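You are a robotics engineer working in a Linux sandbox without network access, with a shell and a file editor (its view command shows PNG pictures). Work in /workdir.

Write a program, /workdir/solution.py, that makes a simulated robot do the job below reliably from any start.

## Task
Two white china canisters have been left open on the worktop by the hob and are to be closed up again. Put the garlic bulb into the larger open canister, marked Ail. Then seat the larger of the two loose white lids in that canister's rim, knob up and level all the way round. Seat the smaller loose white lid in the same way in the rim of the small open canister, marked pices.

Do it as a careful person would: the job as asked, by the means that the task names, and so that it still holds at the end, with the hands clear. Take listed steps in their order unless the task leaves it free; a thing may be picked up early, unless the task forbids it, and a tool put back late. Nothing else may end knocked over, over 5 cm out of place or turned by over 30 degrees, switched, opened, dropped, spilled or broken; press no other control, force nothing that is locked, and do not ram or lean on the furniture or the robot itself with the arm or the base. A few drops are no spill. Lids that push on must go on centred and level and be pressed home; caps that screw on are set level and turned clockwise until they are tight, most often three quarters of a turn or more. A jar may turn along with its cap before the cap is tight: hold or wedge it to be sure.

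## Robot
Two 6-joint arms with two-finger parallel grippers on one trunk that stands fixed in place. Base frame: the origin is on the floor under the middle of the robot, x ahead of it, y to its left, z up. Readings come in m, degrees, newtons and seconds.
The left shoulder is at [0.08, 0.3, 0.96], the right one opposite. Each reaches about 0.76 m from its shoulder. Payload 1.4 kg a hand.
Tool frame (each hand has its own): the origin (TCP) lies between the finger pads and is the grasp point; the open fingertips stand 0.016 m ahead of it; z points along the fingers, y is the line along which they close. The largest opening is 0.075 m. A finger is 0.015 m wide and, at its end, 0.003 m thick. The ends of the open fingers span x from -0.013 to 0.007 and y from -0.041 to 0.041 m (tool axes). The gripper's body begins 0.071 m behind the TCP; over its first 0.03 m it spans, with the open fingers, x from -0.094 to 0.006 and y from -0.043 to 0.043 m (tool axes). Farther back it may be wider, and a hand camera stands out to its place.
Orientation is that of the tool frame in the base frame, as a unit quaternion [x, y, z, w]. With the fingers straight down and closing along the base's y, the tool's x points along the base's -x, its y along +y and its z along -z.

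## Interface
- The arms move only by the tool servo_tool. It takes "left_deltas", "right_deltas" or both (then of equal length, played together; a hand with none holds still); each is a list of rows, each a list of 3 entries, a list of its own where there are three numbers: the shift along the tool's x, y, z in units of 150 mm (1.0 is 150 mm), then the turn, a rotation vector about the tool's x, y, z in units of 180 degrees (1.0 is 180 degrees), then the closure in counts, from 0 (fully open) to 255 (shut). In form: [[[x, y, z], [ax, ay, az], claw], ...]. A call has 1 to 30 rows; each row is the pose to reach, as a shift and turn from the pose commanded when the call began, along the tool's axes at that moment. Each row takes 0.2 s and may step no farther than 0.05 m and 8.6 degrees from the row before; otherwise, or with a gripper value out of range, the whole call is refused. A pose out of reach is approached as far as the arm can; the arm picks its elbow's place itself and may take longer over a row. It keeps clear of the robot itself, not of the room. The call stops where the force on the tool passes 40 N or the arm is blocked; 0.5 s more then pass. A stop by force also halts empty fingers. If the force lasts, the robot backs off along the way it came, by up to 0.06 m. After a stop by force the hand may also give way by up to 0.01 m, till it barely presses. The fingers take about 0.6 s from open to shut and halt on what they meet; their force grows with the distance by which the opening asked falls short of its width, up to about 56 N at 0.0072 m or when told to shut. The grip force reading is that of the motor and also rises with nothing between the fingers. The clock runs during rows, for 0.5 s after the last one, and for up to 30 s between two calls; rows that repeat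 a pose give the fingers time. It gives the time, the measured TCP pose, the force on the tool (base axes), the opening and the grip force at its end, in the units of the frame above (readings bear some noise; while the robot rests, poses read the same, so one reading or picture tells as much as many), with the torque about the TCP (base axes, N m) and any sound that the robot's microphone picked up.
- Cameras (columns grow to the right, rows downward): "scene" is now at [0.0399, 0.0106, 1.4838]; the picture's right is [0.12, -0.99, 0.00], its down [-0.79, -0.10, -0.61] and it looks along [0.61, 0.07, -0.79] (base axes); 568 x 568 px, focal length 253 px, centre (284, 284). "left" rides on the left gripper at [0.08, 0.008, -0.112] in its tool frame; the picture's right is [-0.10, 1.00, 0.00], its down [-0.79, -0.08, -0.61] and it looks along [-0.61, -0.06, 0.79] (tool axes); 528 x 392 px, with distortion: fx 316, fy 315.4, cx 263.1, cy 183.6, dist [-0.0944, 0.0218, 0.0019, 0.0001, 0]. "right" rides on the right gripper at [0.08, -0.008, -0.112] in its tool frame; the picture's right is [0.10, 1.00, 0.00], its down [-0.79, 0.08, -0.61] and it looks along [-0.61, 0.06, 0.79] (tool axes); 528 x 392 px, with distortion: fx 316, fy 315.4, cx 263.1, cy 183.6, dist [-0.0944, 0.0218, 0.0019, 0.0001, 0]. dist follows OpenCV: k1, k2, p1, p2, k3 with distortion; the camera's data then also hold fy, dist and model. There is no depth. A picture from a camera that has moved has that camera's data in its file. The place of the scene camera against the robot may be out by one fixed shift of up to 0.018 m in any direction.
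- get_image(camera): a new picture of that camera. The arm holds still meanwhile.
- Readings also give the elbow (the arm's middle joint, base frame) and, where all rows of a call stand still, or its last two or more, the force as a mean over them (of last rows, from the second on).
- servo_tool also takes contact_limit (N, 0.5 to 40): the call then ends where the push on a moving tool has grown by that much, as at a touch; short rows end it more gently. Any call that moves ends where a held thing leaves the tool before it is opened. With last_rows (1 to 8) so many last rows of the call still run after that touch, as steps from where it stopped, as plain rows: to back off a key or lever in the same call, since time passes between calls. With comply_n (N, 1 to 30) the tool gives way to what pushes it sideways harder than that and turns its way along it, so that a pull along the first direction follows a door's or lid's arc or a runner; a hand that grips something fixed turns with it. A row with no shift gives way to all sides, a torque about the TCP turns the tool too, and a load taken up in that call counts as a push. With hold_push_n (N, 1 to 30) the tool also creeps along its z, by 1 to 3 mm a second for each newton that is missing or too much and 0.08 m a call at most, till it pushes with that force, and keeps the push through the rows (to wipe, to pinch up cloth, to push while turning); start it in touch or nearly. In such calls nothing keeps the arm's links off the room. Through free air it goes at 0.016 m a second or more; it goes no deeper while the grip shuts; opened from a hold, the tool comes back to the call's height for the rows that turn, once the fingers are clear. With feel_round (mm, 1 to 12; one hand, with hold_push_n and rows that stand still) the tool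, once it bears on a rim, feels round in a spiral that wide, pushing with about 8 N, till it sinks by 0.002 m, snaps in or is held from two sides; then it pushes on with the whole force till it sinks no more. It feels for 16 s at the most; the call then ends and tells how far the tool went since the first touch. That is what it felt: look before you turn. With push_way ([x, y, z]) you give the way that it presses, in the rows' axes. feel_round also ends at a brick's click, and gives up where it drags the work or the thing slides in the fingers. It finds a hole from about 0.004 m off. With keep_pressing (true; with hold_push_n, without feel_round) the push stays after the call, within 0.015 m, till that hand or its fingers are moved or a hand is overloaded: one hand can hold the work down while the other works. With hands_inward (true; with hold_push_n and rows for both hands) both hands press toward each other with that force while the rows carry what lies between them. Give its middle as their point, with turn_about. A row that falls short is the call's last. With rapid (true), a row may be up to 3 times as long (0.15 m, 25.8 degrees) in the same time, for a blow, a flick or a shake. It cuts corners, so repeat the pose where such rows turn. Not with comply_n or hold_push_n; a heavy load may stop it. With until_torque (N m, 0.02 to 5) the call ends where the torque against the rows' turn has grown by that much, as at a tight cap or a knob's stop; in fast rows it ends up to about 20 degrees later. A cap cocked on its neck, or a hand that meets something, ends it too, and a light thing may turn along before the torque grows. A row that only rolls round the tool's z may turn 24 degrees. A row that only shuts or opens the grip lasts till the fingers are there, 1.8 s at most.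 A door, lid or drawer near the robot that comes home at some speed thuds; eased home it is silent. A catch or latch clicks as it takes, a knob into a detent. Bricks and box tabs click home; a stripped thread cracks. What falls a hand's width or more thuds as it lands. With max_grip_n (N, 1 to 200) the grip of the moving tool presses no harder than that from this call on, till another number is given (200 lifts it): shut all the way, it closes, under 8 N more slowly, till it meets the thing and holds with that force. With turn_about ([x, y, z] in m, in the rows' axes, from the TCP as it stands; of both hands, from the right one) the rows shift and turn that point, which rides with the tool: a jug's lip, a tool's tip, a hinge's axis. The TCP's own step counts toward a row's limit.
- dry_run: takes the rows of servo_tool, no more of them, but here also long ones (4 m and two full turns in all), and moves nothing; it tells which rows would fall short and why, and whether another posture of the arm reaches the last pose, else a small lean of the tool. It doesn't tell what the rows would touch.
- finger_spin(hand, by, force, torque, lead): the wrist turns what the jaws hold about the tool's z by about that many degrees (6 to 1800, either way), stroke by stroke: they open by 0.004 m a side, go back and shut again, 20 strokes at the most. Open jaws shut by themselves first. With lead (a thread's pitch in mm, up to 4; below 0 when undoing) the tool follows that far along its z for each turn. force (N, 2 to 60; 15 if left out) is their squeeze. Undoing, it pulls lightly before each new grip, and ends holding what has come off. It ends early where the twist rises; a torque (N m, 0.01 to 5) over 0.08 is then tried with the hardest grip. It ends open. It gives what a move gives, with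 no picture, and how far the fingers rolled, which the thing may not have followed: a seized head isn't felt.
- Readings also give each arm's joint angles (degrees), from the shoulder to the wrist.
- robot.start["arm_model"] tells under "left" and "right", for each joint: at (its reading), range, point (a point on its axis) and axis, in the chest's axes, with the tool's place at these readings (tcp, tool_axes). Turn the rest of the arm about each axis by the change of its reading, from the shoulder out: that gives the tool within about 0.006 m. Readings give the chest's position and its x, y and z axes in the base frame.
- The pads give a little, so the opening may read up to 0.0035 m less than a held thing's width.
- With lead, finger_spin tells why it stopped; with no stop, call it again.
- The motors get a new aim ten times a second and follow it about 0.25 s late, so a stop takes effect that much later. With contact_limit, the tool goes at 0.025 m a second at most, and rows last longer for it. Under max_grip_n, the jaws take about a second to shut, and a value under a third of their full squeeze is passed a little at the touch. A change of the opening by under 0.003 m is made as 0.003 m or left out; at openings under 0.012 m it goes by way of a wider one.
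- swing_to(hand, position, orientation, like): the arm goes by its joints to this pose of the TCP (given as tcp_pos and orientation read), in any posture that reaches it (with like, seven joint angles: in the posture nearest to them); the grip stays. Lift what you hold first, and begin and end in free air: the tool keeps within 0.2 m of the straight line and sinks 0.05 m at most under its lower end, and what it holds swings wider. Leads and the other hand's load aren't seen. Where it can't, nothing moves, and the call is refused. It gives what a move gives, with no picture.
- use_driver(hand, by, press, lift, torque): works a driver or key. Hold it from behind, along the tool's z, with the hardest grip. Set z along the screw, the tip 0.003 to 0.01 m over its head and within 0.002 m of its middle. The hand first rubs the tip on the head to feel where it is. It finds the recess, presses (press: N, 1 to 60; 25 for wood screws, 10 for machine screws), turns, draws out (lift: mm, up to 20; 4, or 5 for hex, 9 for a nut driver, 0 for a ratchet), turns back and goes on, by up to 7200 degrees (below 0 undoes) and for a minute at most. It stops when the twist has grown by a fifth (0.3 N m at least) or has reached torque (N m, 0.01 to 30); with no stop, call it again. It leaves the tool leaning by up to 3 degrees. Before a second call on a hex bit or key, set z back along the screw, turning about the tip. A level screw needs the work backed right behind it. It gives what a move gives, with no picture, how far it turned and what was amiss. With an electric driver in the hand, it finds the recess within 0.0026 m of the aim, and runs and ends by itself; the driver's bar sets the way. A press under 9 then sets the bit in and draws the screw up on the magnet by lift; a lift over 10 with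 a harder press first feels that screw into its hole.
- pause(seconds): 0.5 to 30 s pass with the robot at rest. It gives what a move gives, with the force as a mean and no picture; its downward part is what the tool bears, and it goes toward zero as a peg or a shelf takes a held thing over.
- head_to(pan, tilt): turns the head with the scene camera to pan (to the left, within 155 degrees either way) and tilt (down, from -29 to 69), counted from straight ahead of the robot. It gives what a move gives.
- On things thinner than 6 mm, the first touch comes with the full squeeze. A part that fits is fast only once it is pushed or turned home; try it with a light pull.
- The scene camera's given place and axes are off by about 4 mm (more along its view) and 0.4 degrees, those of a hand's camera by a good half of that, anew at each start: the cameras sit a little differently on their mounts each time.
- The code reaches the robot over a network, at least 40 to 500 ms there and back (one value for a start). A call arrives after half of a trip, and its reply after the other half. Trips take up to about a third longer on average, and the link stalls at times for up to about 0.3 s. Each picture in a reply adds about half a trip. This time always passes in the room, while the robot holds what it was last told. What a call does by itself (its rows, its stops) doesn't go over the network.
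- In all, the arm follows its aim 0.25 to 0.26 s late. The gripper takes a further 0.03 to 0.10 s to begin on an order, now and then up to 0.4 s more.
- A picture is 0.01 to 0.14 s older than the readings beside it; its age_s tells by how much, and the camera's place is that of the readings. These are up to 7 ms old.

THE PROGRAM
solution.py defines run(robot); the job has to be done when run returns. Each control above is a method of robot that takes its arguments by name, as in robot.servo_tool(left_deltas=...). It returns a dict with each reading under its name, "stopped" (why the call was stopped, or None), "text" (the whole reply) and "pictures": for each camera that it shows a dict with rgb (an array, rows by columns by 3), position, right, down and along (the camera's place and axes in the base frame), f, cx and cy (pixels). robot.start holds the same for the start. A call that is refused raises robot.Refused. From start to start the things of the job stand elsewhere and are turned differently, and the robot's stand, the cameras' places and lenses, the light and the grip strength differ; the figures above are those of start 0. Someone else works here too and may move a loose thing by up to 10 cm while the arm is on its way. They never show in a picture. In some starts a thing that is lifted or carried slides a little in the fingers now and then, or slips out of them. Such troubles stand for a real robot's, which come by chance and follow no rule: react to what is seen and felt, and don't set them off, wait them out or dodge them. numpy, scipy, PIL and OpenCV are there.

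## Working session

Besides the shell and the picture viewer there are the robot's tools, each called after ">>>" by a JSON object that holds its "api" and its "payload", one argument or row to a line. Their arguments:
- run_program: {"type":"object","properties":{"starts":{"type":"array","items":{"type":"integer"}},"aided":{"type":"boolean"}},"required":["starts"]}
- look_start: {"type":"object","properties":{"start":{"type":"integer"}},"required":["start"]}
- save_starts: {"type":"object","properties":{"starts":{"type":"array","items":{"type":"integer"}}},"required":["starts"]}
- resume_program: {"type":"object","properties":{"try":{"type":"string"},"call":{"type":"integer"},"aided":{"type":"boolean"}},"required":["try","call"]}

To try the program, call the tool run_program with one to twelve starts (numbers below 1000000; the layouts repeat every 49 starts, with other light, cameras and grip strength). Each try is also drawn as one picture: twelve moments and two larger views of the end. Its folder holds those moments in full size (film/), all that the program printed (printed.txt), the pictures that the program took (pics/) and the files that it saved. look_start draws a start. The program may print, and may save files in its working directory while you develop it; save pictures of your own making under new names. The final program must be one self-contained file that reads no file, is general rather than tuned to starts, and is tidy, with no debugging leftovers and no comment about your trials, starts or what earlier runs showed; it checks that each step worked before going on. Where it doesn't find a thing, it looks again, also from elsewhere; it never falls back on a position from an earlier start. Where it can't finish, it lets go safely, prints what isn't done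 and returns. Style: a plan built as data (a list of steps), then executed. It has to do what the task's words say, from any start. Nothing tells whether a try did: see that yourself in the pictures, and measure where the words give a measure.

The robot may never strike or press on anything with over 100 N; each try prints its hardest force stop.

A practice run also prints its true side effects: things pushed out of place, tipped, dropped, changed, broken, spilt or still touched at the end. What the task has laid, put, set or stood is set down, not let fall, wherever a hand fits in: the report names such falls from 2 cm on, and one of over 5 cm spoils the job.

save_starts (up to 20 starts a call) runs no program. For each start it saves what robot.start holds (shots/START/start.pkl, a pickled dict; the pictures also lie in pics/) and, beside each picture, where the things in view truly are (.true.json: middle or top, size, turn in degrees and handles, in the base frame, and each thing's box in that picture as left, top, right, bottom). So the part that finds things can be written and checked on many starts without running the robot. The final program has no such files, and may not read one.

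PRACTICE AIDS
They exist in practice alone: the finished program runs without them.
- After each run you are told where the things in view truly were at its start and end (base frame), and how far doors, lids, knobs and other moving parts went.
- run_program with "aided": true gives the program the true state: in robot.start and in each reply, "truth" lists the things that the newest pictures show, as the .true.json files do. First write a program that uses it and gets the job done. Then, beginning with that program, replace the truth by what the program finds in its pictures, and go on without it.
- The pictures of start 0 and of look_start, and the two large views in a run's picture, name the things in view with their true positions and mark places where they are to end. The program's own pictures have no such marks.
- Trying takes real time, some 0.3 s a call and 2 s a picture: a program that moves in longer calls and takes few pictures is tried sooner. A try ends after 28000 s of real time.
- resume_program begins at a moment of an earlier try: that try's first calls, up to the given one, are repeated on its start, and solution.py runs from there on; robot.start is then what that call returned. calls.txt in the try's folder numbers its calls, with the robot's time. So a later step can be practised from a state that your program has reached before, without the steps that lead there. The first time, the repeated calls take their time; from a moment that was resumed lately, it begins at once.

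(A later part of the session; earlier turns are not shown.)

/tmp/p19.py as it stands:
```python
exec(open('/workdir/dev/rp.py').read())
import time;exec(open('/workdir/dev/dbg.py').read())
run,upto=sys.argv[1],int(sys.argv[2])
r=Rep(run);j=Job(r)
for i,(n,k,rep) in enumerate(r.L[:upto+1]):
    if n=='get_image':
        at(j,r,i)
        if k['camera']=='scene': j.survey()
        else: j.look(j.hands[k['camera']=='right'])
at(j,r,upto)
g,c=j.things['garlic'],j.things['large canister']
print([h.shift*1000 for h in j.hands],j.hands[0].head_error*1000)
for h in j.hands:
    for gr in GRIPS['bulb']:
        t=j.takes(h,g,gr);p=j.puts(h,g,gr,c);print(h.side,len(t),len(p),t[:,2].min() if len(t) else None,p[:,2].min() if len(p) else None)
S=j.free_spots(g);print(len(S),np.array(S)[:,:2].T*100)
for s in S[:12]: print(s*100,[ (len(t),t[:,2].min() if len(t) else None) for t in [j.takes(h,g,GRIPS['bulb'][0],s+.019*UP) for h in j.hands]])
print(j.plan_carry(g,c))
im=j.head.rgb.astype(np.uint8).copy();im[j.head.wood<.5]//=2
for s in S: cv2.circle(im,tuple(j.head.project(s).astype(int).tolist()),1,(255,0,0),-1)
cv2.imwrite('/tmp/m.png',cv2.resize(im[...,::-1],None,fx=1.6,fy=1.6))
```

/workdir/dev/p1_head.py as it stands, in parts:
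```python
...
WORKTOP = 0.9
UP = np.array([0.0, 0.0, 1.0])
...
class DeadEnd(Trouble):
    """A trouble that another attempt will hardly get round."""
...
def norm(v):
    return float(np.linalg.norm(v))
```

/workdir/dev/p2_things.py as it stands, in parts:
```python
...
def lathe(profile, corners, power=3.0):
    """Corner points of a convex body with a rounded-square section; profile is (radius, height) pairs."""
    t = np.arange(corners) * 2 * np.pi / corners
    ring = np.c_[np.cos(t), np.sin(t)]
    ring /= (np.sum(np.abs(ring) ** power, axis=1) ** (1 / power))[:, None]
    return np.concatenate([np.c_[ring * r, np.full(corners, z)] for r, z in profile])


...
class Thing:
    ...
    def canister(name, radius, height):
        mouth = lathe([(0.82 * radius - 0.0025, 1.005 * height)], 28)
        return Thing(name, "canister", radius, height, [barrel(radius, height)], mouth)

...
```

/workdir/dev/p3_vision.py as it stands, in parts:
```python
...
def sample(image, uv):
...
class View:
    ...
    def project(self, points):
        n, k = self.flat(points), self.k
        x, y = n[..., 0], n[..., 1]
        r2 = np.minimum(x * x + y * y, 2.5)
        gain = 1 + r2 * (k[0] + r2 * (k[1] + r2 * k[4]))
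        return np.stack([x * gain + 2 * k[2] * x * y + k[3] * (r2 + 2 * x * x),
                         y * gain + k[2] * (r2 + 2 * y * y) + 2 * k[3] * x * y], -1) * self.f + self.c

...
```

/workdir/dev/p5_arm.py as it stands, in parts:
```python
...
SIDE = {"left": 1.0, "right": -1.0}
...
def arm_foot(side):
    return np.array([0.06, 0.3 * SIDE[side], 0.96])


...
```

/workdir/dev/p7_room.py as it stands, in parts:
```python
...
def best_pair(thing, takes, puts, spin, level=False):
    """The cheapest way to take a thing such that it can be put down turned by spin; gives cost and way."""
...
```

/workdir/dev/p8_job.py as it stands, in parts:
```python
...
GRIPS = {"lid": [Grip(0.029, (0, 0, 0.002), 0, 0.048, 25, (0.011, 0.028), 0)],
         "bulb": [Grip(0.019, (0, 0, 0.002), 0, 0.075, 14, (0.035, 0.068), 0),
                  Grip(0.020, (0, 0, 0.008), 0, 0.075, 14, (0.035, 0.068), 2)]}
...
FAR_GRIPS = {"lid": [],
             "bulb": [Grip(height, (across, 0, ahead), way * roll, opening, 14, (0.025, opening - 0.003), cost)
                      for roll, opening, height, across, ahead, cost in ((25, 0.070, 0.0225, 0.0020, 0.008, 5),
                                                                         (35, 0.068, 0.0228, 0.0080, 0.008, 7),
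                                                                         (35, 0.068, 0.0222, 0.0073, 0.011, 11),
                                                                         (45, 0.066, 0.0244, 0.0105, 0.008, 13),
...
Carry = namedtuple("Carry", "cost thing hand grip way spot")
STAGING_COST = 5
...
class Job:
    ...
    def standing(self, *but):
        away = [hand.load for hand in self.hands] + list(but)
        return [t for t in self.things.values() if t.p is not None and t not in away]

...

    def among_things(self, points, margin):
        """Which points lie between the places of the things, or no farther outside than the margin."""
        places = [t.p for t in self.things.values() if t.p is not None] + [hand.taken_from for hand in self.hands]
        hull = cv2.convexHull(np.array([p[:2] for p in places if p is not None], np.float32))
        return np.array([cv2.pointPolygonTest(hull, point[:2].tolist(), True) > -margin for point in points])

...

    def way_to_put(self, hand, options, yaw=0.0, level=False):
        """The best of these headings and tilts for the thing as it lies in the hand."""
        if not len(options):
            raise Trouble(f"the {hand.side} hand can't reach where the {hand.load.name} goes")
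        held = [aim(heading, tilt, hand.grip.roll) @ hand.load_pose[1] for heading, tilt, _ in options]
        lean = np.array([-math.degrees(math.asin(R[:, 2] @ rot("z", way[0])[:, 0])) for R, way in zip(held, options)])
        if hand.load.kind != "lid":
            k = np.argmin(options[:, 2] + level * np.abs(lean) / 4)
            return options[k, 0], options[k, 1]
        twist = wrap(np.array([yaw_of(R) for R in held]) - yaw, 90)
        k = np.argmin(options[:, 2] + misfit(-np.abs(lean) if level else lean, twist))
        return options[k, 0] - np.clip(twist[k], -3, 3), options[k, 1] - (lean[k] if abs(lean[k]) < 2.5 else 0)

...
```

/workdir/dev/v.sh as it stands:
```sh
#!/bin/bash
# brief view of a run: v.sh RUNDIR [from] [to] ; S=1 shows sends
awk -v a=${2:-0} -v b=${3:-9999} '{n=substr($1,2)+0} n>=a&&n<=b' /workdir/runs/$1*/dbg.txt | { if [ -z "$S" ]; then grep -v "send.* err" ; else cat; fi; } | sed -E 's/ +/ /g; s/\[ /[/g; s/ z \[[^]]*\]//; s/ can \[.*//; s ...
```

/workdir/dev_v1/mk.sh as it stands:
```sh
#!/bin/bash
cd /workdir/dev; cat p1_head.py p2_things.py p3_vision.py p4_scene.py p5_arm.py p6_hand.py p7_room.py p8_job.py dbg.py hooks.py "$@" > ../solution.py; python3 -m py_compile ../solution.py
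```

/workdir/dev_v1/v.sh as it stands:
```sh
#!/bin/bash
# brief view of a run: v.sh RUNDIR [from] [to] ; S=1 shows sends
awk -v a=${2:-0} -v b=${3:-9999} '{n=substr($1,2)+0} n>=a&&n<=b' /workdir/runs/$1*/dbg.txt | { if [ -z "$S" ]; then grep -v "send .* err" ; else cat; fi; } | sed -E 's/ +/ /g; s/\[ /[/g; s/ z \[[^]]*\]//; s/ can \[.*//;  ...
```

View /tmp/m.png

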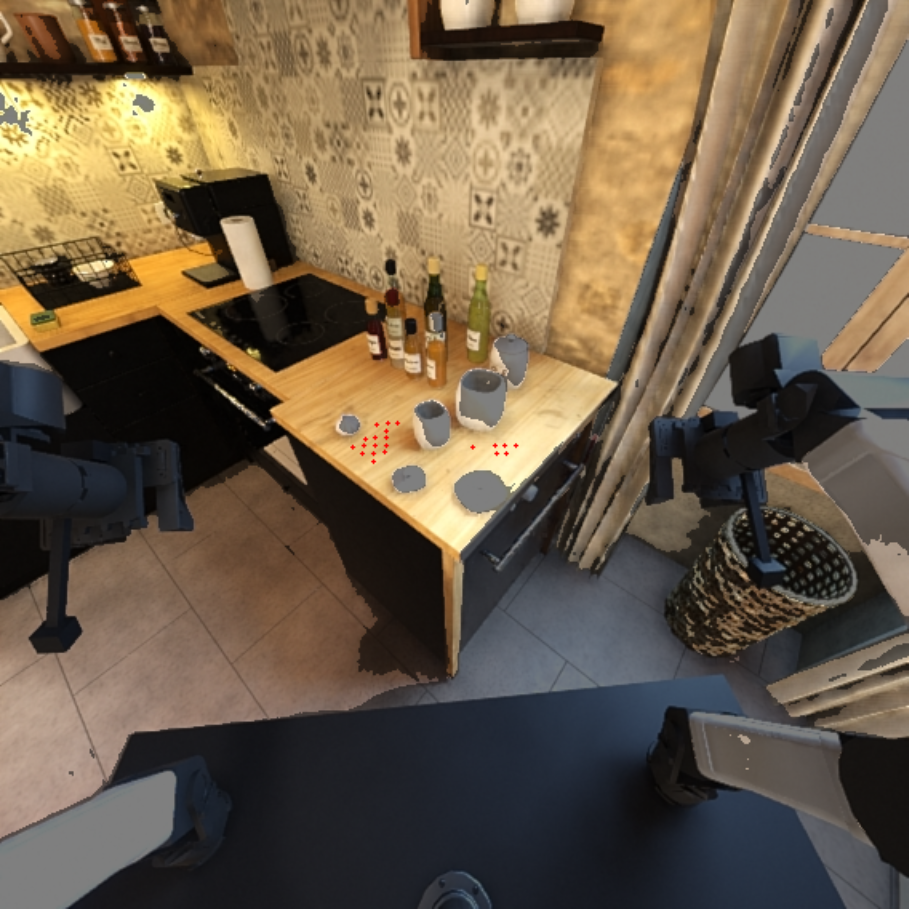

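```bash
cd /workdir/dev; python3 - <<'E'
def sub(f,a,b):
    s=open(f).read();assert s.count(a)==1,(f,a,s.count(a));open(f,'w').write(s.replace(a,b))
f='p8_job.py';s=open(f).read()
a=s.index('    def among_things');b=s.index('    def way_to_put')
new='''    def outside(self, points):
        """How far each point lies outside the area between the places of the things."""
        places = [t.p for t in self.things.values() if t.p is not None] + [hand.taken_from for hand in self.hands]
        hull = cv2.convexHull(np.array([p[:2] for p in places if p is not None], np.float32))
        return np.array([max(0.0, -cv2.pointPolygonTest(hull, point[:2].tolist(), True)) for point in points])

    def bare(self, points, radii):
        """Under which points the head sees bare worktop all round."""
        discs = np.reshape(radii, (-1, 1, 1)) * lathe([(0.15, 0), (0.6, 0), (1.0, 0)], 12, 2.0) + WORKTOP * UP
        return sample(self.head.wood, self.head.project(points[:, None] * (1, 1, 0) + discs)).mean(1) > 0.96

    def past_edge(self, hand, poses):
        """For each pose, whether the hand would hold a load beyond the worktop."""
        points = np.array([p for p, _ in poses])
        return (self.outside(points) > 0.015) & ~self.bare(points, 0.04) & (hand.load is not None)

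    def free_spots(self, thing, clear_of=()):
        """Bare places on the worktop among the things: those that both hands reach best, and those nearest to it.

        clear_of lists places, each with the distance to keep from it.
        """
        x, y = np.meshgrid(np.arange(0.3, 0.76, 0.02), np.arange(-0.3, 0.36, 0.02))
        spots = np.c_[x.ravel(), y.ravel(), np.full(x.size, WORKTOP)]
        reach, outside = np.array([np.linalg.norm(spots - arm_foot(side), axis=1) for side in SIDE]), self.outside(spots)
        free = (outside < np.where(reach.max(0) < 0.66, 0.13, 0.06)) & self.bare(spots, thing.radius + 0.01 + 0.4 * outside)
        for place, gap in [(t.p, 1.1 * (t.radius + thing.radius) + 0.008) for t in self.standing(thing)] + list(clear_of):
            free &= np.linalg.norm((spots - place)[:, :2], axis=1) > gap
        central = np.argsort(reach.max(0))
        near = np.argsort(np.linalg.norm(spots - thing.p, axis=1) + (reach.min(0) > 0.65))
        return list(spots[np.r_[central[free[central]][:30], near[free[near]][:10]]])

    def plan_carry(self, thing, canister, spots, direct=True):
        """Which hand takes the thing, and how; by way of one of the spots where that is much easier."""
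        grips = GRIPS[thing.kind]
        takes = {(hand, grip): self.takes(hand, thing, grip) for hand in self.hands for grip in grips + FAR_GRIPS[thing.kind]}
        takes = {key: found for key, found in takes.items() if len(found)}
        puts = {hand: self.puts(hand, thing, grips[0], canister) for hand in self.hands}
        plans = [Carry(math.inf, thing, None, None, None, None)]
        for hand, grip in takes:
            if direct and grip in grips:
                cost, way = best_pair(thing, takes[hand, grip], puts[hand], canister.yaw - thing.yaw)
                plans.append(Carry(cost, thing, hand, grip, way, None))
        if takes and min(plan.cost for plan in plans) > STAGING_COST + 3 and not thing.raised:
            first = sorted(takes, key=lambda key: takes[key][:, 2].min())[:2]
            for spot in spots:
                there = {(hand, grip): self.takes(hand, thing, grip, spot + grip.height * UP)
                         for hand, grip in set(first) | {(hand, grips[0]) for hand in self.hands}}
                for yaw in range(0, 90, 15) if thing.square else (0,):
                    onward = min(best_pair(thing, there[hand, grips[0]], puts[hand], canister.yaw - yaw)[0]
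                                 for hand in self.hands)
                    for hand, grip in first:
                        cost, way = best_pair(thing, takes[hand, grip], there[hand, grip], yaw - thing.yaw, level=True)
                        cost += onward + STAGING_COST + 2 * grip.cost * norm(spot - thing.p)
                        plans.append(Carry(cost, thing, hand, grip, way, (spot, yaw)))
        return min(plans, key=lambda plan: plan.cost)

    def plan_fetch(self, thing, canister):
        """The next carry toward getting a thing to a canister: its own, or that of a loose lid that is in the way."""
        spots = self.free_spots(thing)
        plan = self.plan_carry(thing, canister, spots)
        options = [(plan.cost, plan)]
        for lid in self.standing(thing):
            if lid.kind == "lid" and not lid.raised and plan.cost > 30:
                place, lid.p = lid.p, None
                easier = self.plan_carry(thing, canister, spots + [place])
                lid.p = place
                if easier.cost < plan.cost - STAGING_COST:
                    clear_of = [(thing.p, 0.22), (place, 0.08)] + [(easier.spot[0], 0.1)] * (easier.spot is not None)
                    aside = self.plan_carry(lid, canister, self.free_spots(lid, clear_of), direct=False)
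                    options.append((easier.cost + aside.cost, aside))
        cost, plan = min(options, key=lambda option: option[0])
        if cost == math.inf:
            raise DeadEnd(f"no hand can bring the {thing.name} to the {canister.name}")
        return plan

'''
open(f,'w').write(s[:a]+new+s[b:])
sub(f,'''[(thing.p, 0.22), (place, 0.08)] + [(easier.spot[0], 0.1)] * (easier.spot is not None)''','''[(thing.p, 0.22), (place, 0.08)] + ([(easier.spot[0], 0.1)] if easier.spot else [])''')
E
./mk.sh; cd ..; sed -i 's/^print(j.plan_carry(g,c))/t=time.time();print(j.plan_fetch(g,c),time.time()-t);print(j.plan_carry(g,c,[j.things["small lid"].p]))/' /tmp/p19.py; OMP_NUM_THREADS=1 python3 /tmp/p19.py 027_start19 9 | cut -c1-250 | grep -v "^\[.* 90. \]";  OMP_NUM_THREADS=1 python3 /tmp/p19.py 027_start46 9 | tail -2 | cut -c1-450; cd dev;  OMP_NUM_THREADS=1 timeout 500 python3 fake.py 19 32 40 5 2>&1 | tail -20
```

```text
[array([ 6.5, -1.6,  1.3]), array([20.5,  2.5, -5.5])] [11.8  0.4  0. ]
left 7 0 3.5628032225071657 None
left 10 0 3.460032719558782 None
right 0 58 None 3.909296022436728
right 0 63 None 3.4137918269033647
40 [[ 60.  60.  62.  62.  62.  62.  64.  64.  62.  62.  64.  64.  66.  62.  62.  64.  64.  66.  66.  62.  68.  64.  64.  66.  66.  62.  68.  64.  64.  66.  68.  68.  68.
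   66.  66.  68.  66.  64.  66.  64.]
 [ -2.  -4.  -6.  -8. -10.  10.  -8.   8. -12.  12. -10.  10.   8. -14.  14. -12.  12. -10.  10. -16.   8. -14.  14. -12.  12. -18.  10. -16.  16. -14.  18.  16.  14.
   18.  16.  12.  14.  16.  12.  14.]]
[60. -2. 90.] [(42, np.float64(3.016138876384786)), (23, np.float64(5.667454299999944))]
[60. -4. 90.] [(38, np.float64(3.3313005231429504)), (80, np.float64(2.391142020499486))]
[62. -6. 90.] [(10, np.float64(5.532552468449459)), (61, np.float64(1.1085330803054936))]
[62. -8. 90.] [(9, np.float64(4.4138008789107985)), (77, np.float64(0.9695754740901309))]
[ 62. -10.  90.] [(4, np.float64(5.623959167985283)), (83, np.float64(0.9419570730554458))]
[62. 10. 90.] [(54, np.float64(1.5269688011701366)), (8, np.float64(5.106608894222266))]
[64. -8. 90.] [(0, None), (37, np.float64(1.1016101855301346))]
[64.  8. 90.] [(66, np.float64(1.9608194238311432)), (0, None)]
[ 62. -12.  90.] [(0, None), (89, np.float64(0.9036187999866987))]
[62. 12. 90.] [(105, np.float64(1.294702185420463)), (1, np.float64(11.725094563205358))]
[ 64. -10.  90.] [(0, None), (47, np.float64(0.9414854020135077))]
[64. 10. 90.] [(77, np.float64(1.0377200395444692)), (0, None)]
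Carry(cost=np.float64(17.855475597944825), thing=<__main__.Thing object at 0x7fdf7b820d60>, hand=<__main__.Hand object at 0x7fdf7b83c440>, grip=Grip(height=0.019, spot=(0, 0, 0.002), roll=0, opening=0.075, force=14, widths=(0.035, 0.068), cost=0), wa
Carry(cost=np.float64(14.114606670659843), thing=<__main__.Thing object at 0x7fdf7b820d60>, hand=<__main__.Hand object at 0x7fdf7b83c440>, grip=Grip(height=0.019, spot=(0, 0, 0.002), roll=0, opening=0.075, force=14, widths=(0.035, 0.068), cost=0), wa
[60.  8. 90.] [(98, np.float64(1.3723427566600848)), (9, np.float64(3.2514579461837205))]
[62. -6. 90.] [(0, None), (6, np.float64(6.258400379841705))]
19 cpu 30 t 186 calls 107 g 11 L 1/-0 l 2/-0 {'top': -0.013, 'fall garlic': 0.102, 'fall large lid': 0.019} 
32 cpu 31 t 176 calls 106 g 1 L 0/0 l 2/-0 {'top': -0.002, 'fall garlic': 0.098} 
40 cpu 27 t 179 calls 109 g 8 L 0/-0 l 0/-0 {'fall garlic': 0.099} 
5 cpu 27 t 167 calls 106 g 9 L 1/0 l 3/-0 {'top': -0.012, 'fall garlic': 0.101, 'fall large lid': 0.015} Traceback (most recent call last):
  File "/tmp/p19.py", line 18, in <module>
    t=time.time();print(j.plan_fetch(g,c),time.time()-t);print(j.plan_carry(g,c,[j.things["small lid"].p]))
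                        ~~~~~~~~~~~~^^^^^
  File "<string>", line 1207, in plan_fetch
DeadEnd: no hand can bring the garlic to the large canister
```

>>> {"api": "run_program", "payload": {
  "starts": [12,20,21,22,23,25,26,28,29,30,31,32],
  "aided": true
}}

```text
start 12: the program ran to its end; ended at 226 s after 109 calls; force stops 0; side effects: none; picture: runs/028_start12/film.png
truly, at the start (base frame, m): garlic bulb middle [0.511, 0.344, 0.926], turned -38.0 degrees; garlic canister middle [0.564, -0.001, 0.955], turned 145.0 degrees; garlic canister lid middle [0.442, 0.093, 0.918], turned 147.0 degrees; spice canister lid middle [0.35, 0.163, 0.918], turned 113.0 degrees; spice canister middle [0.565, 0.238, 0.944], turned 31.0 degrees; dishwasher program dial middle [0.459, -0.031, 0.777], turned to 0.0 degrees (shut 0.0, open 240.0); dishwasher start button middle [0.664, -0.223, 0.771], slid to -0.0 (shut 0.0, open 0.002); bottle of apple juice middle [0.738, 0.202, 1.0], turned -164.0 degrees; bottle of walnut oil middle [0.783, 0.264, 0.985], turned -110.0 degrees
truly, at the end (base frame, m): garlic canister middle [0.564, -0.001, 0.955], turned 145.0 degrees; garlic canister lid middle [0.562, -0.002, 1.022], turned 145.0 degrees; spice canister lid middle [0.565, 0.238, 1.0], turned 122.0 degrees; spice canister middle [0.565, 0.238, 0.944], turned 31.0 degrees; bottle of apple juice middle [0.738, 0.202, 1.0], turned -164.0 degrees
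truly, parts that move: dishwasher program dial turns from 0 (shut) to 240 (open) degrees: 0 at the start, 0 to 0 on the way, 0 at the end; dishwasher start button slides from 0 (shut) to 2 (open) mm: -0 at the start, -0 to -0 on the way, -0 at the end; dishwasher power button slides from 0 (shut) to 2 (open) mm: -0 at the start, -0 to -0 on the way, -0 at the end
seat the small lid on the small canister: the small lid slipped out of the left hand

start 20: the program ran to its end; ended at 182 s after 91 calls; force stops 0; side effects: none; picture: runs/028_start20/film.png
truly, at the start (base frame, m): garlic bulb middle [0.692, 0.318, 0.926], turned -13.0 degrees; garlic canister middle [0.695, 0.021, 0.955], turned 147.0 degrees; garlic canister lid middle [0.477, -0.003, 0.918], turned -136.0 degrees; spice canister lid middle [0.444, 0.112, 0.918], turned -30.0 degrees; spice canister middle [0.609, 0.156, 0.944], turned 160.0 degrees; dishwasher program dial middle [0.53, -0.102, 0.777], turned to 0.0 degrees (shut 0.0, open 240.0); dishwasher power button middle [0.494, -0.053, 0.771], slid to -0.0 (shut 0.0, open 0.002)
truly, at the end (base frame, m): garlic canister middle [0.695, 0.02, 0.955], turned 147.0 degrees; garlic canister lid middle [0.694, 0.021, 1.022], turned -125.0 degrees; spice canister lid middle [0.608, 0.155, 1.0], turned -22.0 degrees; spice canister middle [0.609, 0.156, 0.944], turned 160.0 degrees
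truly, parts that move: dishwasher program dial turns from 0 (shut) to 240 (open) degrees: 0 at the start, 0 to 0 on the way, 0 at the end; dishwasher power button slides from 0 (shut) to 2 (open) mm: -0 at the start, -0 to -0 on the way, -0 at the end; dishwasher start button slides from 0 (shut) to 2 (open) mm: -0 at the start, -0 to -0 on the way, -0 at the end

start 21: the program ran to its end; ended at 202 s after 89 calls; force stops 0; side effects: none; picture: runs/028_start21/film.png
truly, at the start (base frame, m): garlic bulb middle [0.718, 0.258, 0.926], turned -160.0 degrees; garlic canister middle [0.677, -0.006, 0.955], turned -38.0 degrees; garlic canister lid middle [0.489, 0.019, 0.918], turned -48.0 degrees; spice canister lid middle [0.461, 0.17, 0.918], turned 38.0 degrees; spice canister middle [0.602, 0.098, 0.944], turned 47.0 degrees; dishwasher program dial middle [0.53, -0.102, 0.777], turned to 0.0 degrees (shut 0.0, open 240.0); dishwasher power button middle [0.494, -0.053, 0.771], slid to -0.0 (shut 0.0, open 0.002)
truly, at the end (base frame, m): garlic canister middle [0.677, -0.006, 0.955], turned -38.0 degrees; garlic canister lid middle [0.676, -0.006, 1.022], turned -38.0 degrees; spice canister lid middle [0.602, 0.098, 1.0], turned 49.0 degrees; spice canister middle [0.602, 0.098, 0.944], turned 47.0 degrees; dishwasher program dial middle [0.53, -0.102, 0.777], turned to 0.0 degrees (shut 0.0, open 240.0)
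truly, parts that move: dishwasher program dial turns from 0 (shut) to 240 (open) degrees: 0 at the start, 0 to 0 on the way, 0 at the end; dishwasher power button slides from 0 (shut) to 2 (open) mm: -0 at the start, -0 to -0 on the way, -0 at the end; dishwasher start button slides from 0 (shut) to 2 (open) mm: -0 at the start, -0 to -0 on the way, -0 at the end

start 22: the program ran to its end; ended at 215 s after 109 calls; force stops 0; side effects: none; picture: runs/028_start22/film.png
truly, at the start (base frame, m): garlic bulb middle [0.658, 0.402, 0.926], turned -120.0 degrees; garlic canister middle [0.588, -0.172, 0.955], turned 8.0 degrees; garlic canister lid middle [0.461, -0.013, 0.918], turned 167.0 degrees; spice canister lid middle [0.364, 0.11, 0.918], turned 66.0 degrees; spice canister middle [0.595, 0.146, 0.944], turned 95.0 degrees; dishwasher program dial middle [0.459, -0.102, 0.777], turned to 0.0 degrees (shut 0.0, open 240.0); dishwasher power button middle [0.423, -0.053, 0.771], slid to -0.0 (shut 0.0, open 0.002)
truly, at the end (base frame, m): garlic canister middle [0.588, -0.172, 0.955], turned 8.0 degrees; garlic canister lid middle [0.588, -0.173, 1.022], turned -172.0 degrees; spice canister lid middle [0.596, 0.146, 1.0], turned 95.0 degrees; spice canister middle [0.595, 0.146, 0.944], turned 95.0 degrees; dishwasher program dial middle [0.459, -0.102, 0.777], turned to 0.0 degrees (shut 0.0, open 240.0)
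truly, parts that move: dishwasher program dial turns from 0 (shut) to 240 (open) degrees: 0 at the start, 0 to 0 on the way, 0 at the end; dishwasher power button slides from 0 (shut) to 2 (open) mm: -0 at the start, -0 to -0 on the way, -0 at the end; oven temperature dial turns from 0 (shut) to 260 (open) degrees: 0 at the start, 0 to 0 on the way, 0 at the end; dishwasher start button slides from 0 (shut) to 2 (open) mm: -0 at the start, -0 to -0 on the way, -0 at the end
seat the small lid on the small canister: the small lid slipped out of the left hand

start 23: the program ran to its end; ended at 228 s after 107 calls; force stops 0; side effects: none; picture: runs/028_start23/film.png
truly, at the start (base frame, m): garlic bulb middle [0.646, 0.33, 0.926], turned -165.0 degrees; garlic canister middle [0.67, -0.101, 0.955], turned 116.0 degrees; garlic canister lid middle [0.588, 0.033, 0.918], turned 58.0 degrees; spice canister lid middle [0.435, 0.101, 0.918], turned -128.0 degrees; spice canister middle [0.662, 0.16, 0.944], turned -17.0 degrees; dishwasher program dial middle [0.53, -0.031, 0.777], turned to 0.0 degrees (shut 0.0, open 240.0); dishwasher power button middle [0.494, 0.017, 0.771], slid to -0.0 (shut 0.0, open 0.002)
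truly, at the end (base frame, m): garlic canister middle [0.67, -0.101, 0.955], turned 116.0 degrees; garlic canister lid middle [0.667, -0.101, 1.022], turned 27.0 degrees; spice canister lid middle [0.66, 0.16, 1.0], turned -107.0 degrees; spice canister middle [0.662, 0.16, 0.944], turned -17.0 degrees
truly, parts that move: dishwasher program dial turns from 0 (shut) to 240 (open) degrees: 0 at the start, 0 to 0 on the way, 0 at the end; dishwasher power button slides from 0 (shut) to 2 (open) mm: -0 at the start, -0 to -0 on the way, -0 at the end; dishwasher start button slides from 0 (shut) to 2 (open) mm: -0 at the start, -0 to -0 on the way, -0 at the end
seat the small lid on the small canister: the small lid slipped out of the left hand

start 25: the program ran to its end; ended at 323 s after 154 calls; force stops 0; side effects: none; picture: runs/028_start25/film.png
truly, at the start (base frame, m): garlic bulb middle [0.514, 0.299, 0.926], turned 36.0 degrees; garlic canister middle [0.641, -0.05, 0.955], turned -104.0 degrees; garlic canister lid middle [0.482, 0.027, 0.918], turned -93.0 degrees; spice canister lid middle [0.423, 0.202, 0.918], turned -120.0 degrees; spice canister middle [0.682, 0.18, 0.944], turned 154.0 degrees; dishwasher program dial middle [0.495, -0.067, 0.777], turned to 0.0 degrees (shut 0.0, open 240.0); dishwasher start button middle [0.699, -0.258, 0.771], slid to -0.0 (shut 0.0, open 0.002); salt canister middle [0.797, -0.122, 0.955], turned -135.0 degrees
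truly, at the end (base frame, m): garlic canister middle [0.641, -0.05, 0.955], turned -104.0 degrees; garlic canister lid middle [0.64, -0.053, 1.022], turned -101.0 degrees; spice canister lid middle [0.68, 0.18, 1.0], turned -120.0 degrees; spice canister middle [0.682, 0.18, 0.944], turned 154.0 degrees
truly, parts that move: dishwasher program dial turns from 0 (shut) to 240 (open) degrees: 0 at the start, 0 to 0 on the way, 0 at the end; dishwasher start button slides from 0 (shut) to 2 (open) mm: -0 at the start, -0 to -0 on the way, -0 at the end; dishwasher power button slides from 0 (shut) to 2 (open) mm: -0 at the start, -0 to -0 on the way, -0 at the end
seat the large lid on the large canister: the large lid isn't seated true
seat the small lid on the small canister: the small lid slipped out of the left hand

start 26: the program ran to its end; ended at 234 s after 116 calls; force stops 0; side effects: none; picture: runs/028_start26/film.png
truly, at the start (base frame, m): garlic bulb middle [0.542, 0.315, 0.926], turned -122.0 degrees; garlic canister middle [0.528, -0.122, 0.955], turned 144.0 degrees; garlic canister lid middle [0.448, -0.009, 0.918], turned 48.0 degrees; spice canister lid middle [0.391, 0.186, 0.918], turned 175.0 degrees; spice canister middle [0.619, 0.046, 0.944], turned 158.0 degrees; dishwasher program dial middle [0.459, -0.102, 0.777], turned to 0.0 degrees (shut 0.0, open 240.0); dishwasher power button middle [0.423, -0.053, 0.771], slid to -0.0 (shut 0.0, open 0.002); dishwasher start button middle [0.664, -0.294, 0.771], slid to -0.0 (shut 0.0, open 0.002); salt canister middle [0.77, -0.091, 0.955], turned -135.0 degrees; salt canister lid middle [0.77, -0.091, 1.022], turned -135.0 degrees
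truly, at the end (base frame, m): garlic canister middle [0.528, -0.122, 0.955], turned 144.0 degrees; garlic canister lid middle [0.527, -0.122, 1.022], turned 54.0 degrees; spice canister lid middle [0.62, 0.047, 1.0], turned 160.0 degrees; spice canister middle [0.619, 0.046, 0.944], turned 158.0 degrees; dishwasher program dial middle [0.459, -0.102, 0.777], turned to 0.0 degrees (shut 0.0, open 240.0)
truly, parts that move: dishwasher program dial turns from 0 (shut) to 240 (open) degrees: 0 at the start, 0 to 0 on the way, 0 at the end; dishwasher power button slides from 0 (shut) to 2 (open) mm: -0 at the start, -0 to -0 on the way, -0 at the end; dishwasher start button slides from 0 (shut) to 2 (open) mm: -0 at the start, -0 to -0 on the way, -0 at the end
seat the small lid on the small canister: the small lid slipped out of the left hand

start 28: the program ran to its end; ended at 238 s after 106 calls; force stops 0; side effects: none; picture: runs/028_start28/film.png
truly, at the start (base frame, m): garlic bulb middle [0.663, 0.38, 0.926], turned 156.0 degrees; garlic canister middle [0.651, -0.15, 0.955], turned 84.0 degrees; garlic canister lid middle [0.547, 0.09, 0.918], turned -49.0 degrees; spice canister lid middle [0.43, 0.173, 0.918], turned 123.0 degrees; spice canister middle [0.695, 0.066, 0.944], turned 146.0 degrees; dishwasher program dial middle [0.459, -0.102, 0.777], turned to 0.0 degrees (shut 0.0, open 240.0); dishwasher power button middle [0.423, -0.053, 0.771], slid to -0.0 (shut 0.0, open 0.002); dishwasher start button middle [0.664, -0.294, 0.771], slid to -0.0 (shut 0.0, open 0.002)
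truly, at the end (base frame, m): garlic canister middle [0.651, -0.15, 0.955], turned 84.0 degrees; garlic canister lid middle [0.65, -0.151, 1.022], turned -98.0 degrees; spice canister lid middle [0.694, 0.066, 1.0], turned 146.0 degrees; spice canister middle [0.695, 0.066, 0.944], turned 146.0 degrees; dishwasher program dial middle [0.459, -0.102, 0.777], turned to 0.0 degrees (shut 0.0, open 240.0)
truly, parts that move: dishwasher program dial turns from 0 (shut) to 240 (open) degrees: 0 at the start, 0 to 0 on the way, 0 at the end; dishwasher power button slides from 0 (shut) to 2 (open) mm: -0 at the start, -0 to -0 on the way, -0 at the end; dishwasher start button slides from 0 (shut) to 2 (open) mm: -0 at the start, -0 to -0 on the way, -0 at the end; oven temperature dial turns from 0 (shut) to 260 (open) degrees: 0 at the start, 0 to 0 on the way, 0 at the end

start 29: the program ran to its end; ended at 243 s after 113 calls; force stops 0; side effects: none; picture: runs/028_start29/film.png
truly, at the start (base frame, m): garlic bulb middle [0.574, 0.259, 0.926], turned -136.0 degrees; garlic canister middle [0.648, -0.146, 0.955], turned -154.0 degrees; garlic canister lid middle [0.472, -0.054, 0.918], turned 172.0 degrees; spice canister lid middle [0.48, 0.145, 0.918], turned -153.0 degrees; spice canister middle [0.669, 0.119, 0.944], turned 152.0 degrees; dishwasher program dial middle [0.459, -0.102, 0.777], turned to 0.0 degrees (shut 0.0, open 240.0); dishwasher power button middle [0.423, -0.053, 0.771], slid to -0.0 (shut 0.0, open 0.002); dishwasher start button middle [0.664, -0.294, 0.771], slid to -0.0 (shut 0.0, open 0.002)
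truly, at the end (base frame, m): garlic canister middle [0.648, -0.146, 0.955], turned -154.0 degrees; garlic canister lid middle [0.649, -0.146, 1.022], turned 117.0 degrees; spice canister lid middle [0.669, 0.118, 1.0], turned -120.0 degrees; spice canister middle [0.669, 0.119, 0.944], turned 152.0 degrees; dishwasher program dial middle [0.459, -0.102, 0.777], turned to 0.0 degrees (shut 0.0, open 240.0)
truly, parts that move: dishwasher program dial turns from 0 (shut) to 240 (open) degrees: 0 at the start, 0 to 0 on the way, 0 at the end; dishwasher power button slides from 0 (shut) to 2 (open) mm: -0 at the start, -0 to -0 on the way, -0 at the end; dishwasher start button slides from 0 (shut) to 2 (open) mm: -0 at the start, -0 to -0 on the way, -0 at the end

start 30: the program ran to its end; ended at 173 s after 85 calls; force stops 0; side effects: none; picture: runs/028_start30/film.png
truly, at the start (base frame, m): garlic bulb middle [0.552, 0.269, 0.926], turned 90.0 degrees; garlic canister middle [0.621, -0.154, 0.955], turned -78.0 degrees; garlic canister lid middle [0.533, -0.038, 0.918], turned -45.0 degrees; spice canister lid middle [0.467, 0.047, 0.918], turned -21.0 degrees; spice canister middle [0.585, 0.099, 0.944], turned -3.0 degrees; dishwasher program dial middle [0.459, -0.102, 0.777], turned to 0.0 degrees (shut 0.0, open 240.0); dishwasher power button middle [0.423, -0.053, 0.771], slid to -0.0 (shut 0.0, open 0.002); dishwasher start button middle [0.664, -0.294, 0.771], slid to -0.0 (shut 0.0, open 0.002)
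truly, at the end (base frame, m): garlic canister middle [0.621, -0.154, 0.955], turned -77.0 degrees; garlic canister lid middle [0.621, -0.155, 1.022], turned -77.0 degrees; spice canister lid middle [0.586, 0.1, 1.0], turned -3.0 degrees; spice canister middle [0.585, 0.099, 0.944], turned -3.0 degrees; dishwasher program dial middle [0.459, -0.102, 0.777], turned to 0.0 degrees (shut 0.0, open 240.0)
truly, parts that move: dishwasher program dial turns from 0 (shut) to 240 (open) degrees: 0 at the start, 0 to 0 on the way, 0 at the end; dishwasher power button slides from 0 (shut) to 2 (open) mm: -0 at the start, -0 to -0 on the way, -0 at the end; dishwasher start button slides from 0 (shut) to 2 (open) mm: -0 at the start, -0 to -0 on the way, -0 at the end

start 31: the program ran to its end; ended at 301 s after 153 calls; force stops 0; side effects: none; picture: runs/028_start31/film.png
truly, at the start (base frame, m): garlic bulb middle [0.706, 0.4, 0.926], turned 0.0 degrees; garlic canister middle [0.725, -0.136, 0.955], turned -66.0 degrees; garlic canister lid middle [0.504, -0.04, 0.918], turned 122.0 degrees; spice canister lid middle [0.53, 0.194, 0.918], turned 171.0 degrees; spice canister middle [0.694, 0.141, 0.944], turned 50.0 degrees; dishwasher program dial middle [0.495, -0.067, 0.777], turned to 0.0 degrees (shut 0.0, open 240.0); dishwasher power button middle [0.459, -0.018, 0.771], slid to -0.0 (shut 0.0, open 0.002); dishwasher start button middle [0.699, -0.258, 0.771], slid to -0.0 (shut 0.0, open 0.002)
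truly, at the end (base frame, m): garlic canister middle [0.725, -0.136, 0.955], turned -66.0 degrees; garlic canister lid middle [0.724, -0.135, 1.022], turned 114.0 degrees; spice canister lid middle [0.692, 0.143, 1.0], turned 137.0 degrees; spice canister middle [0.694, 0.141, 0.944], turned 50.0 degrees
truly, parts that move: dishwasher program dial turns from 0 (shut) to 240 (open) degrees: 0 at the start, 0 to 0 on the way, 0 at the end; dishwasher power button slides from 0 (shut) to 2 (open) mm: -0 at the start, -0 to -0 on the way, -0 at the end; dishwasher start button slides from 0 (shut) to 2 (open) mm: -0 at the start, -0 to -0 on the way, -0 at the end; oven temperature dial turns from 0 (shut) to 260 (open) degrees: 0 at the start, 0 to 0 on the way, 0 at the end; hob four zone key slides from 0 (shut) to 2 (open) mm: -0 at the start, -0 to -0 on the way, -0 at the end
seat the large lid on the large canister: the large lid slipped out of the right hand
seat the small lid on the small canister: the small lid slipped out of the left hand

start 32: the program ran to its end; ended at 47 s after 22 calls; force stops 0; side effects: none; picture: runs/028_start32/film.png
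truly, at the start (base frame, m): garlic bulb middle [0.733, 0.178, 0.926], turned -121.0 degrees; garlic canister middle [0.634, -0.177, 0.955], turned 133.0 degrees; garlic canister lid middle [0.536, -0.064, 0.918], turned 160.0 degrees; spice canister lid middle [0.377, 0.11, 0.918], turned 51.0 degrees; spice canister middle [0.682, -0.005, 0.944], turned -113.0 degrees; dishwasher program dial middle [0.53, -0.102, 0.777], turned to 0.0 degrees (shut 0.0, open 240.0); dishwasher power button middle [0.494, -0.053, 0.771], slid to -0.0 (shut 0.0, open 0.002); salt canister middle [0.819, -0.171, 0.955], turned -135.0 degrees
truly, at the end (base frame, m): garlic bulb middle [0.733, 0.178, 0.926], turned -121.0 degrees; garlic canister middle [0.634, -0.177, 0.955], turned 133.0 degrees; garlic canister lid middle [0.536, -0.064, 0.918], turned 160.0 degrees; spice canister lid middle [0.377, 0.11, 0.918], turned 51.0 degrees; spice canister middle [0.682, -0.005, 0.944], turned -113.0 degrees; bottle of walnut oil middle [0.861, 0.083, 0.985], turned -110.0 degrees; bottle of apple juice middle [0.817, 0.022, 1.0], turned -164.0 degrees; bottle of plum brandy middle [0.923, 0.128, 1.01], turned -116.0 degrees; bottle of vinegar middle [0.967, 0.19, 0.99], turned -138.0 degrees; bottle of cider middle [0.936, 0.017, 1.045], turned -109.0 degrees; dishwasher program dial middle [0.53, -0.102, 0.777], turned to 0.0 degrees (shut 0.0, open 240.0); salt canister middle [0.819, -0.171, 0.955], turned -135.0 degrees; salt canister lid middle [0.819, -0.171, 1.022], turned -135.0 degrees; bottle of walnut oil middle [1.052, 0.133, 1.025], turned -123.0 degrees; bottle of white wine middle [0.942, -0.105, 1.035], turned -154.0 degrees; bottle of vinegar middle [1.058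, 0.011, 1.01], turned -121.0 degrees
truly, parts that move: dishwasher program dial turns from 0 (shut) to 240 (open) degrees: 0 at the start, 0 to 0 on the way, 0 at the end; dishwasher power button slides from 0 (shut) to 2 (open) mm: -0 at the start, -0 to -0 on the way, -0 at the end
put the garlic into the large canister: the left hand doesn't reach the garlic that way
put the garlic into the large canister: -1 is not a number from 0 to 255
put the garlic into the large canister: -1 is not a number from 0 to 255
put the garlic into the large canister: -1 is not a number from 0 to 255
put the garlic into the large canister: -1 is not a number from 0 to 255
put the garlic into the large canister: -1 is not a number from 0 to 255
put the garlic into the large canister: -1 is not a number from 0 to 255
put the garlic into the large canister: -1 is not a number from 0 to 255
put the garlic into the large canister: -1 is not a number from 0 to 255
Not done: put the garlic into the large canister; seat the large lid on the large canister; seat the small lid on the small canister
clearing away: -1 is not a number from 0 to 255
clearing away: -1 is not a number from 0 to 255
clearing away: -1 is not a number from 0 to 255
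```

```bash
cd /workdir; for s in 12 22 23 25 26 31; do echo == $s; S=1 W=210 dev/v.sh 028_start$s | grep -v send-miss | grep -B5 -A2 "slipped" | cut -c1-210; done
```

```text
== 12
[69 160s] send left 1 err spare 249 q4 28 F [-3.1 0.3 -1.9] op 48.0 
[70 162s] send left 7 err spare 271 q4 16 F [-1.8 -0.8 2.9] op 48.2 
[71 162s] look left lc:0.66/0.12 sc:0.67/0.57 sl:0.87/0.91 sc:0.84/0.35 shift [4.2 -11.4 -3.9] tilt 42 s271 
[72 166s] send left 5 err spare 271 q4 16 F [-1.5 -0.8 2.2] op 16.9 {'max_grip_n': 25}
[73 168s] send left 7 stopped in row 5 (left hand): the held thing left the tool; the comman err spare 239 q4 27 F [-0.8 -0.8 0.8] op 0.0 
[73 168s] TROUBLE the small lid slipped out of the left hand
[74 170s] send left 3 err spare 248 q4 24 F [-1. 0.6 1. ] op 50.4 
[75 172s] send left 8 err spare 224 q4 35 F [-0.6 -0.3 -1.9] op 50.4 
== 22
[65 139s] send left 1 err spare 221 q4 26 F [-1.3 1.9 -1.1] op 49.5 
[66 141s] send left 7 err spare 237 q4 16 F [-0.2 1.3 3.6] op 49.5 
[67 141s] look left lc:0.90/0.31 sc:0.73/0.72 sl:0.86/0.91 shift [-3. -5.7 2.6] tilt 41 s235 
[68 145s] send left 5 err spare 237 q4 16 F [-0.1 -0.4 2.7] op 16.2 {'max_grip_n': 25}
[69 148s] send left 7 stopped in row 7 (left hand): the held thing left the tool; the comman err spare 211 q4 26 F [-0.3 -0.8 1.2] op 0.9 
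[69 148s] TROUBLE the small lid slipped out of the left hand
[70 149s] send left 3 err spare 212 q4 26 F [0.1 0.4 -0.7] op 49.8 
[71 152s] send left 8 err spare 192 q4 37 F [1.5 0.3 -1.6] op 49.8 
== 23
[71 152s] send left 1 err spare 233 q4 4 F [-2.5 2.2 -0.8] op 47.5 
[72 155s] send left 7 err spare 234 q4 -4 F [-1.6 0.6 1.2] op 47.5 
[73 155s] look left lc:0.94/0.38 sc:0.75/1.00 sl:0.83/0.79 sc:0.89/0.28 shift [9.4 7.2 1.5] tilt 53 s235 
[74 158s] send left 5 err spare 234 q4 -4 F [-1.7 1. 1.3] op 16.7 {'max_grip_n': 25}
[75 160s] send left 7 stopped in row 6 (left hand): the held thing left the tool; the comman err spare 213 q4 6 F [0.2 -0.3 -0.2] op 0.0 
[75 160s] TROUBLE the small lid slipped out of the left hand
[76 162s] send left 3 err spare 216 q4 5 F [-1. 1. -0.7] op 50.2 
[77 164s] send left 8 err spare 205 q4 15 F [2.3 -1.1 0.8] op 50.2 
== 25
[119 251s] send left 5 err spare 291 q4 -9 F [0.3 0.5 2.4] op 16.0 {'max_grip_n': 25}
[120 253s] send left 8 err spare 264 q4 3 F [0.2 0.1 -3.2] op 16.0 
[121 253s] look left lc:0.89/0.77 sc:0.89/0.27 sc:0.52/0.34 shift [-9.1 3.3 0.4] tilt 56 s267 LOAD 0.94 0.72 grip [-1.9 0. 2.5] lean 0.1 yaw 60 TRUE [0.415, 0.203, 0.959] yaw -123 tilt 1
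[121 253s] PUT [-9.9 55.7] tilt now 56
[122 256s] send left 14 stopped in row 7 (left hand): the held thing left the tool; the comman err spare 42 q4 55 F [1.3 -0.5 0.3] op 0.0 
[122 256s] TROUBLE the small lid slipped out of the left hand
[123 258s] send left 3 err spare 91 q4 40 F [0.7 0.1 0.2] op 50.0 
[124 261s] send left 9 err spare 78 q4 49 F [4.6 -1.4 2.9] op 50.0 
== 26
[73 155s] send left 5 err spare 288 q4 -1 F [-0.6 -1. 0.6] op 16.9 {'max_grip_n': 25}
[74 158s] send left 8 err spare 264 q4 11 F [0.9 1.7 -3.3] op 16.9 
[75 158s] look left lc:0.72/0.65 sc:0.58/0.11 sc:0.82/0.69 shift [1.8 9.1 1.4] tilt 53 s266 LOAD 0.85 0.72 grip [0.1 0. 3.2] lean 0.2 yaw -5 TRUE [0.384, 0.189, 0.96] yaw 175 tilt 0
[75 158s] PUT [-27.8 53. ] tilt now 53
[76 161s] send left 14 stopped in row 6 (left hand): the held thing left the tool; the comman err spare 40 q4 61 F [0.2 0.6 0.5] op 0.0 
[76 161s] TROUBLE the small lid slipped out of the left hand
[77 162s] send left 3 err spare 122 q4 39 F [-1. -0.5 -0.2] op 49.5 
[78 165s] send left 9 err spare 105 q4 48 F [2.3 -1. 0.7] op 49.5 
== 31
[63 140s] send right 1 err spare 180 q4 -3 F [-5.9 -3.6 -1.9] op 47.9 
[64 142s] send right 7 err spare 173 q4 -9 F [-3.9 -1. 1.4] op 47.9 
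[65 142s] look right lc:0.97/0.39 sc:0.96/0.25 ll:0.88/0.80 sl:0.89/1.00 sc:0.81/0.39 shift [19.3 0.6 -6.8] tilt 56 s175 
[66 146s] send right 5 err spare 173 q4 -9 F [-2.6 0.1 0.6] op 17.0 {'max_grip_n': 25}
[67 149s] send right 8 stopped in row 8 (right hand): the held thing left the tool; the comma err spare 158 q4 -0 F [1.5 0.9 0.4] op 0.0 
[67 149s] TROUBLE the large lid slipped out of the right hand
[68 150s] send right 3 err spare 159 q4 -0 F [-0.2 -0.1 -2. ] op 50.0 
[69 153s] send right 9 err spare 155 q4 8 F [3.4 2.4 1.4] op 50.0 
--
[118 233s] send left 5 err spare 181 q4 -2 F [-2. 0.6 1.4] op 16.2 {'max_grip_n': 25}
[119 235s] send left 7 err spare 166 q4 7 F [1.5 0.2 -1.9] op 16.2 
[120 235s] look left lc:0.83/0.24 sc:0.94/0.53 sc:0.83/1.00 shift [3. 15.7 -0.4] tilt 55 s168 LOAD 0.96 0.71 grip [-1.4 -0. 2.2] lean 0.3 yaw -10 TRUE [0.524, 0.195, 0.957] yaw 169 tilt 1
[120 235s] PUT [-23.8 62. ] tilt now 55
[121 237s] send left 11 stopped in row 5 (left hand): the held thing left the tool; the comman err spare 44 q4 47 F [-0.6 -1.7 -0.1] op 0.0 
[121 237s] TROUBLE the small lid slipped out of the left hand
[122 239s] send left 3 err spare 96 q4 27 F [-1.4 -0.2 0.8] op 50.4 
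[123 241s] send left 8 err spare 87 q4 36 F [4.2 -0.5 1.4] op 50.4 
```

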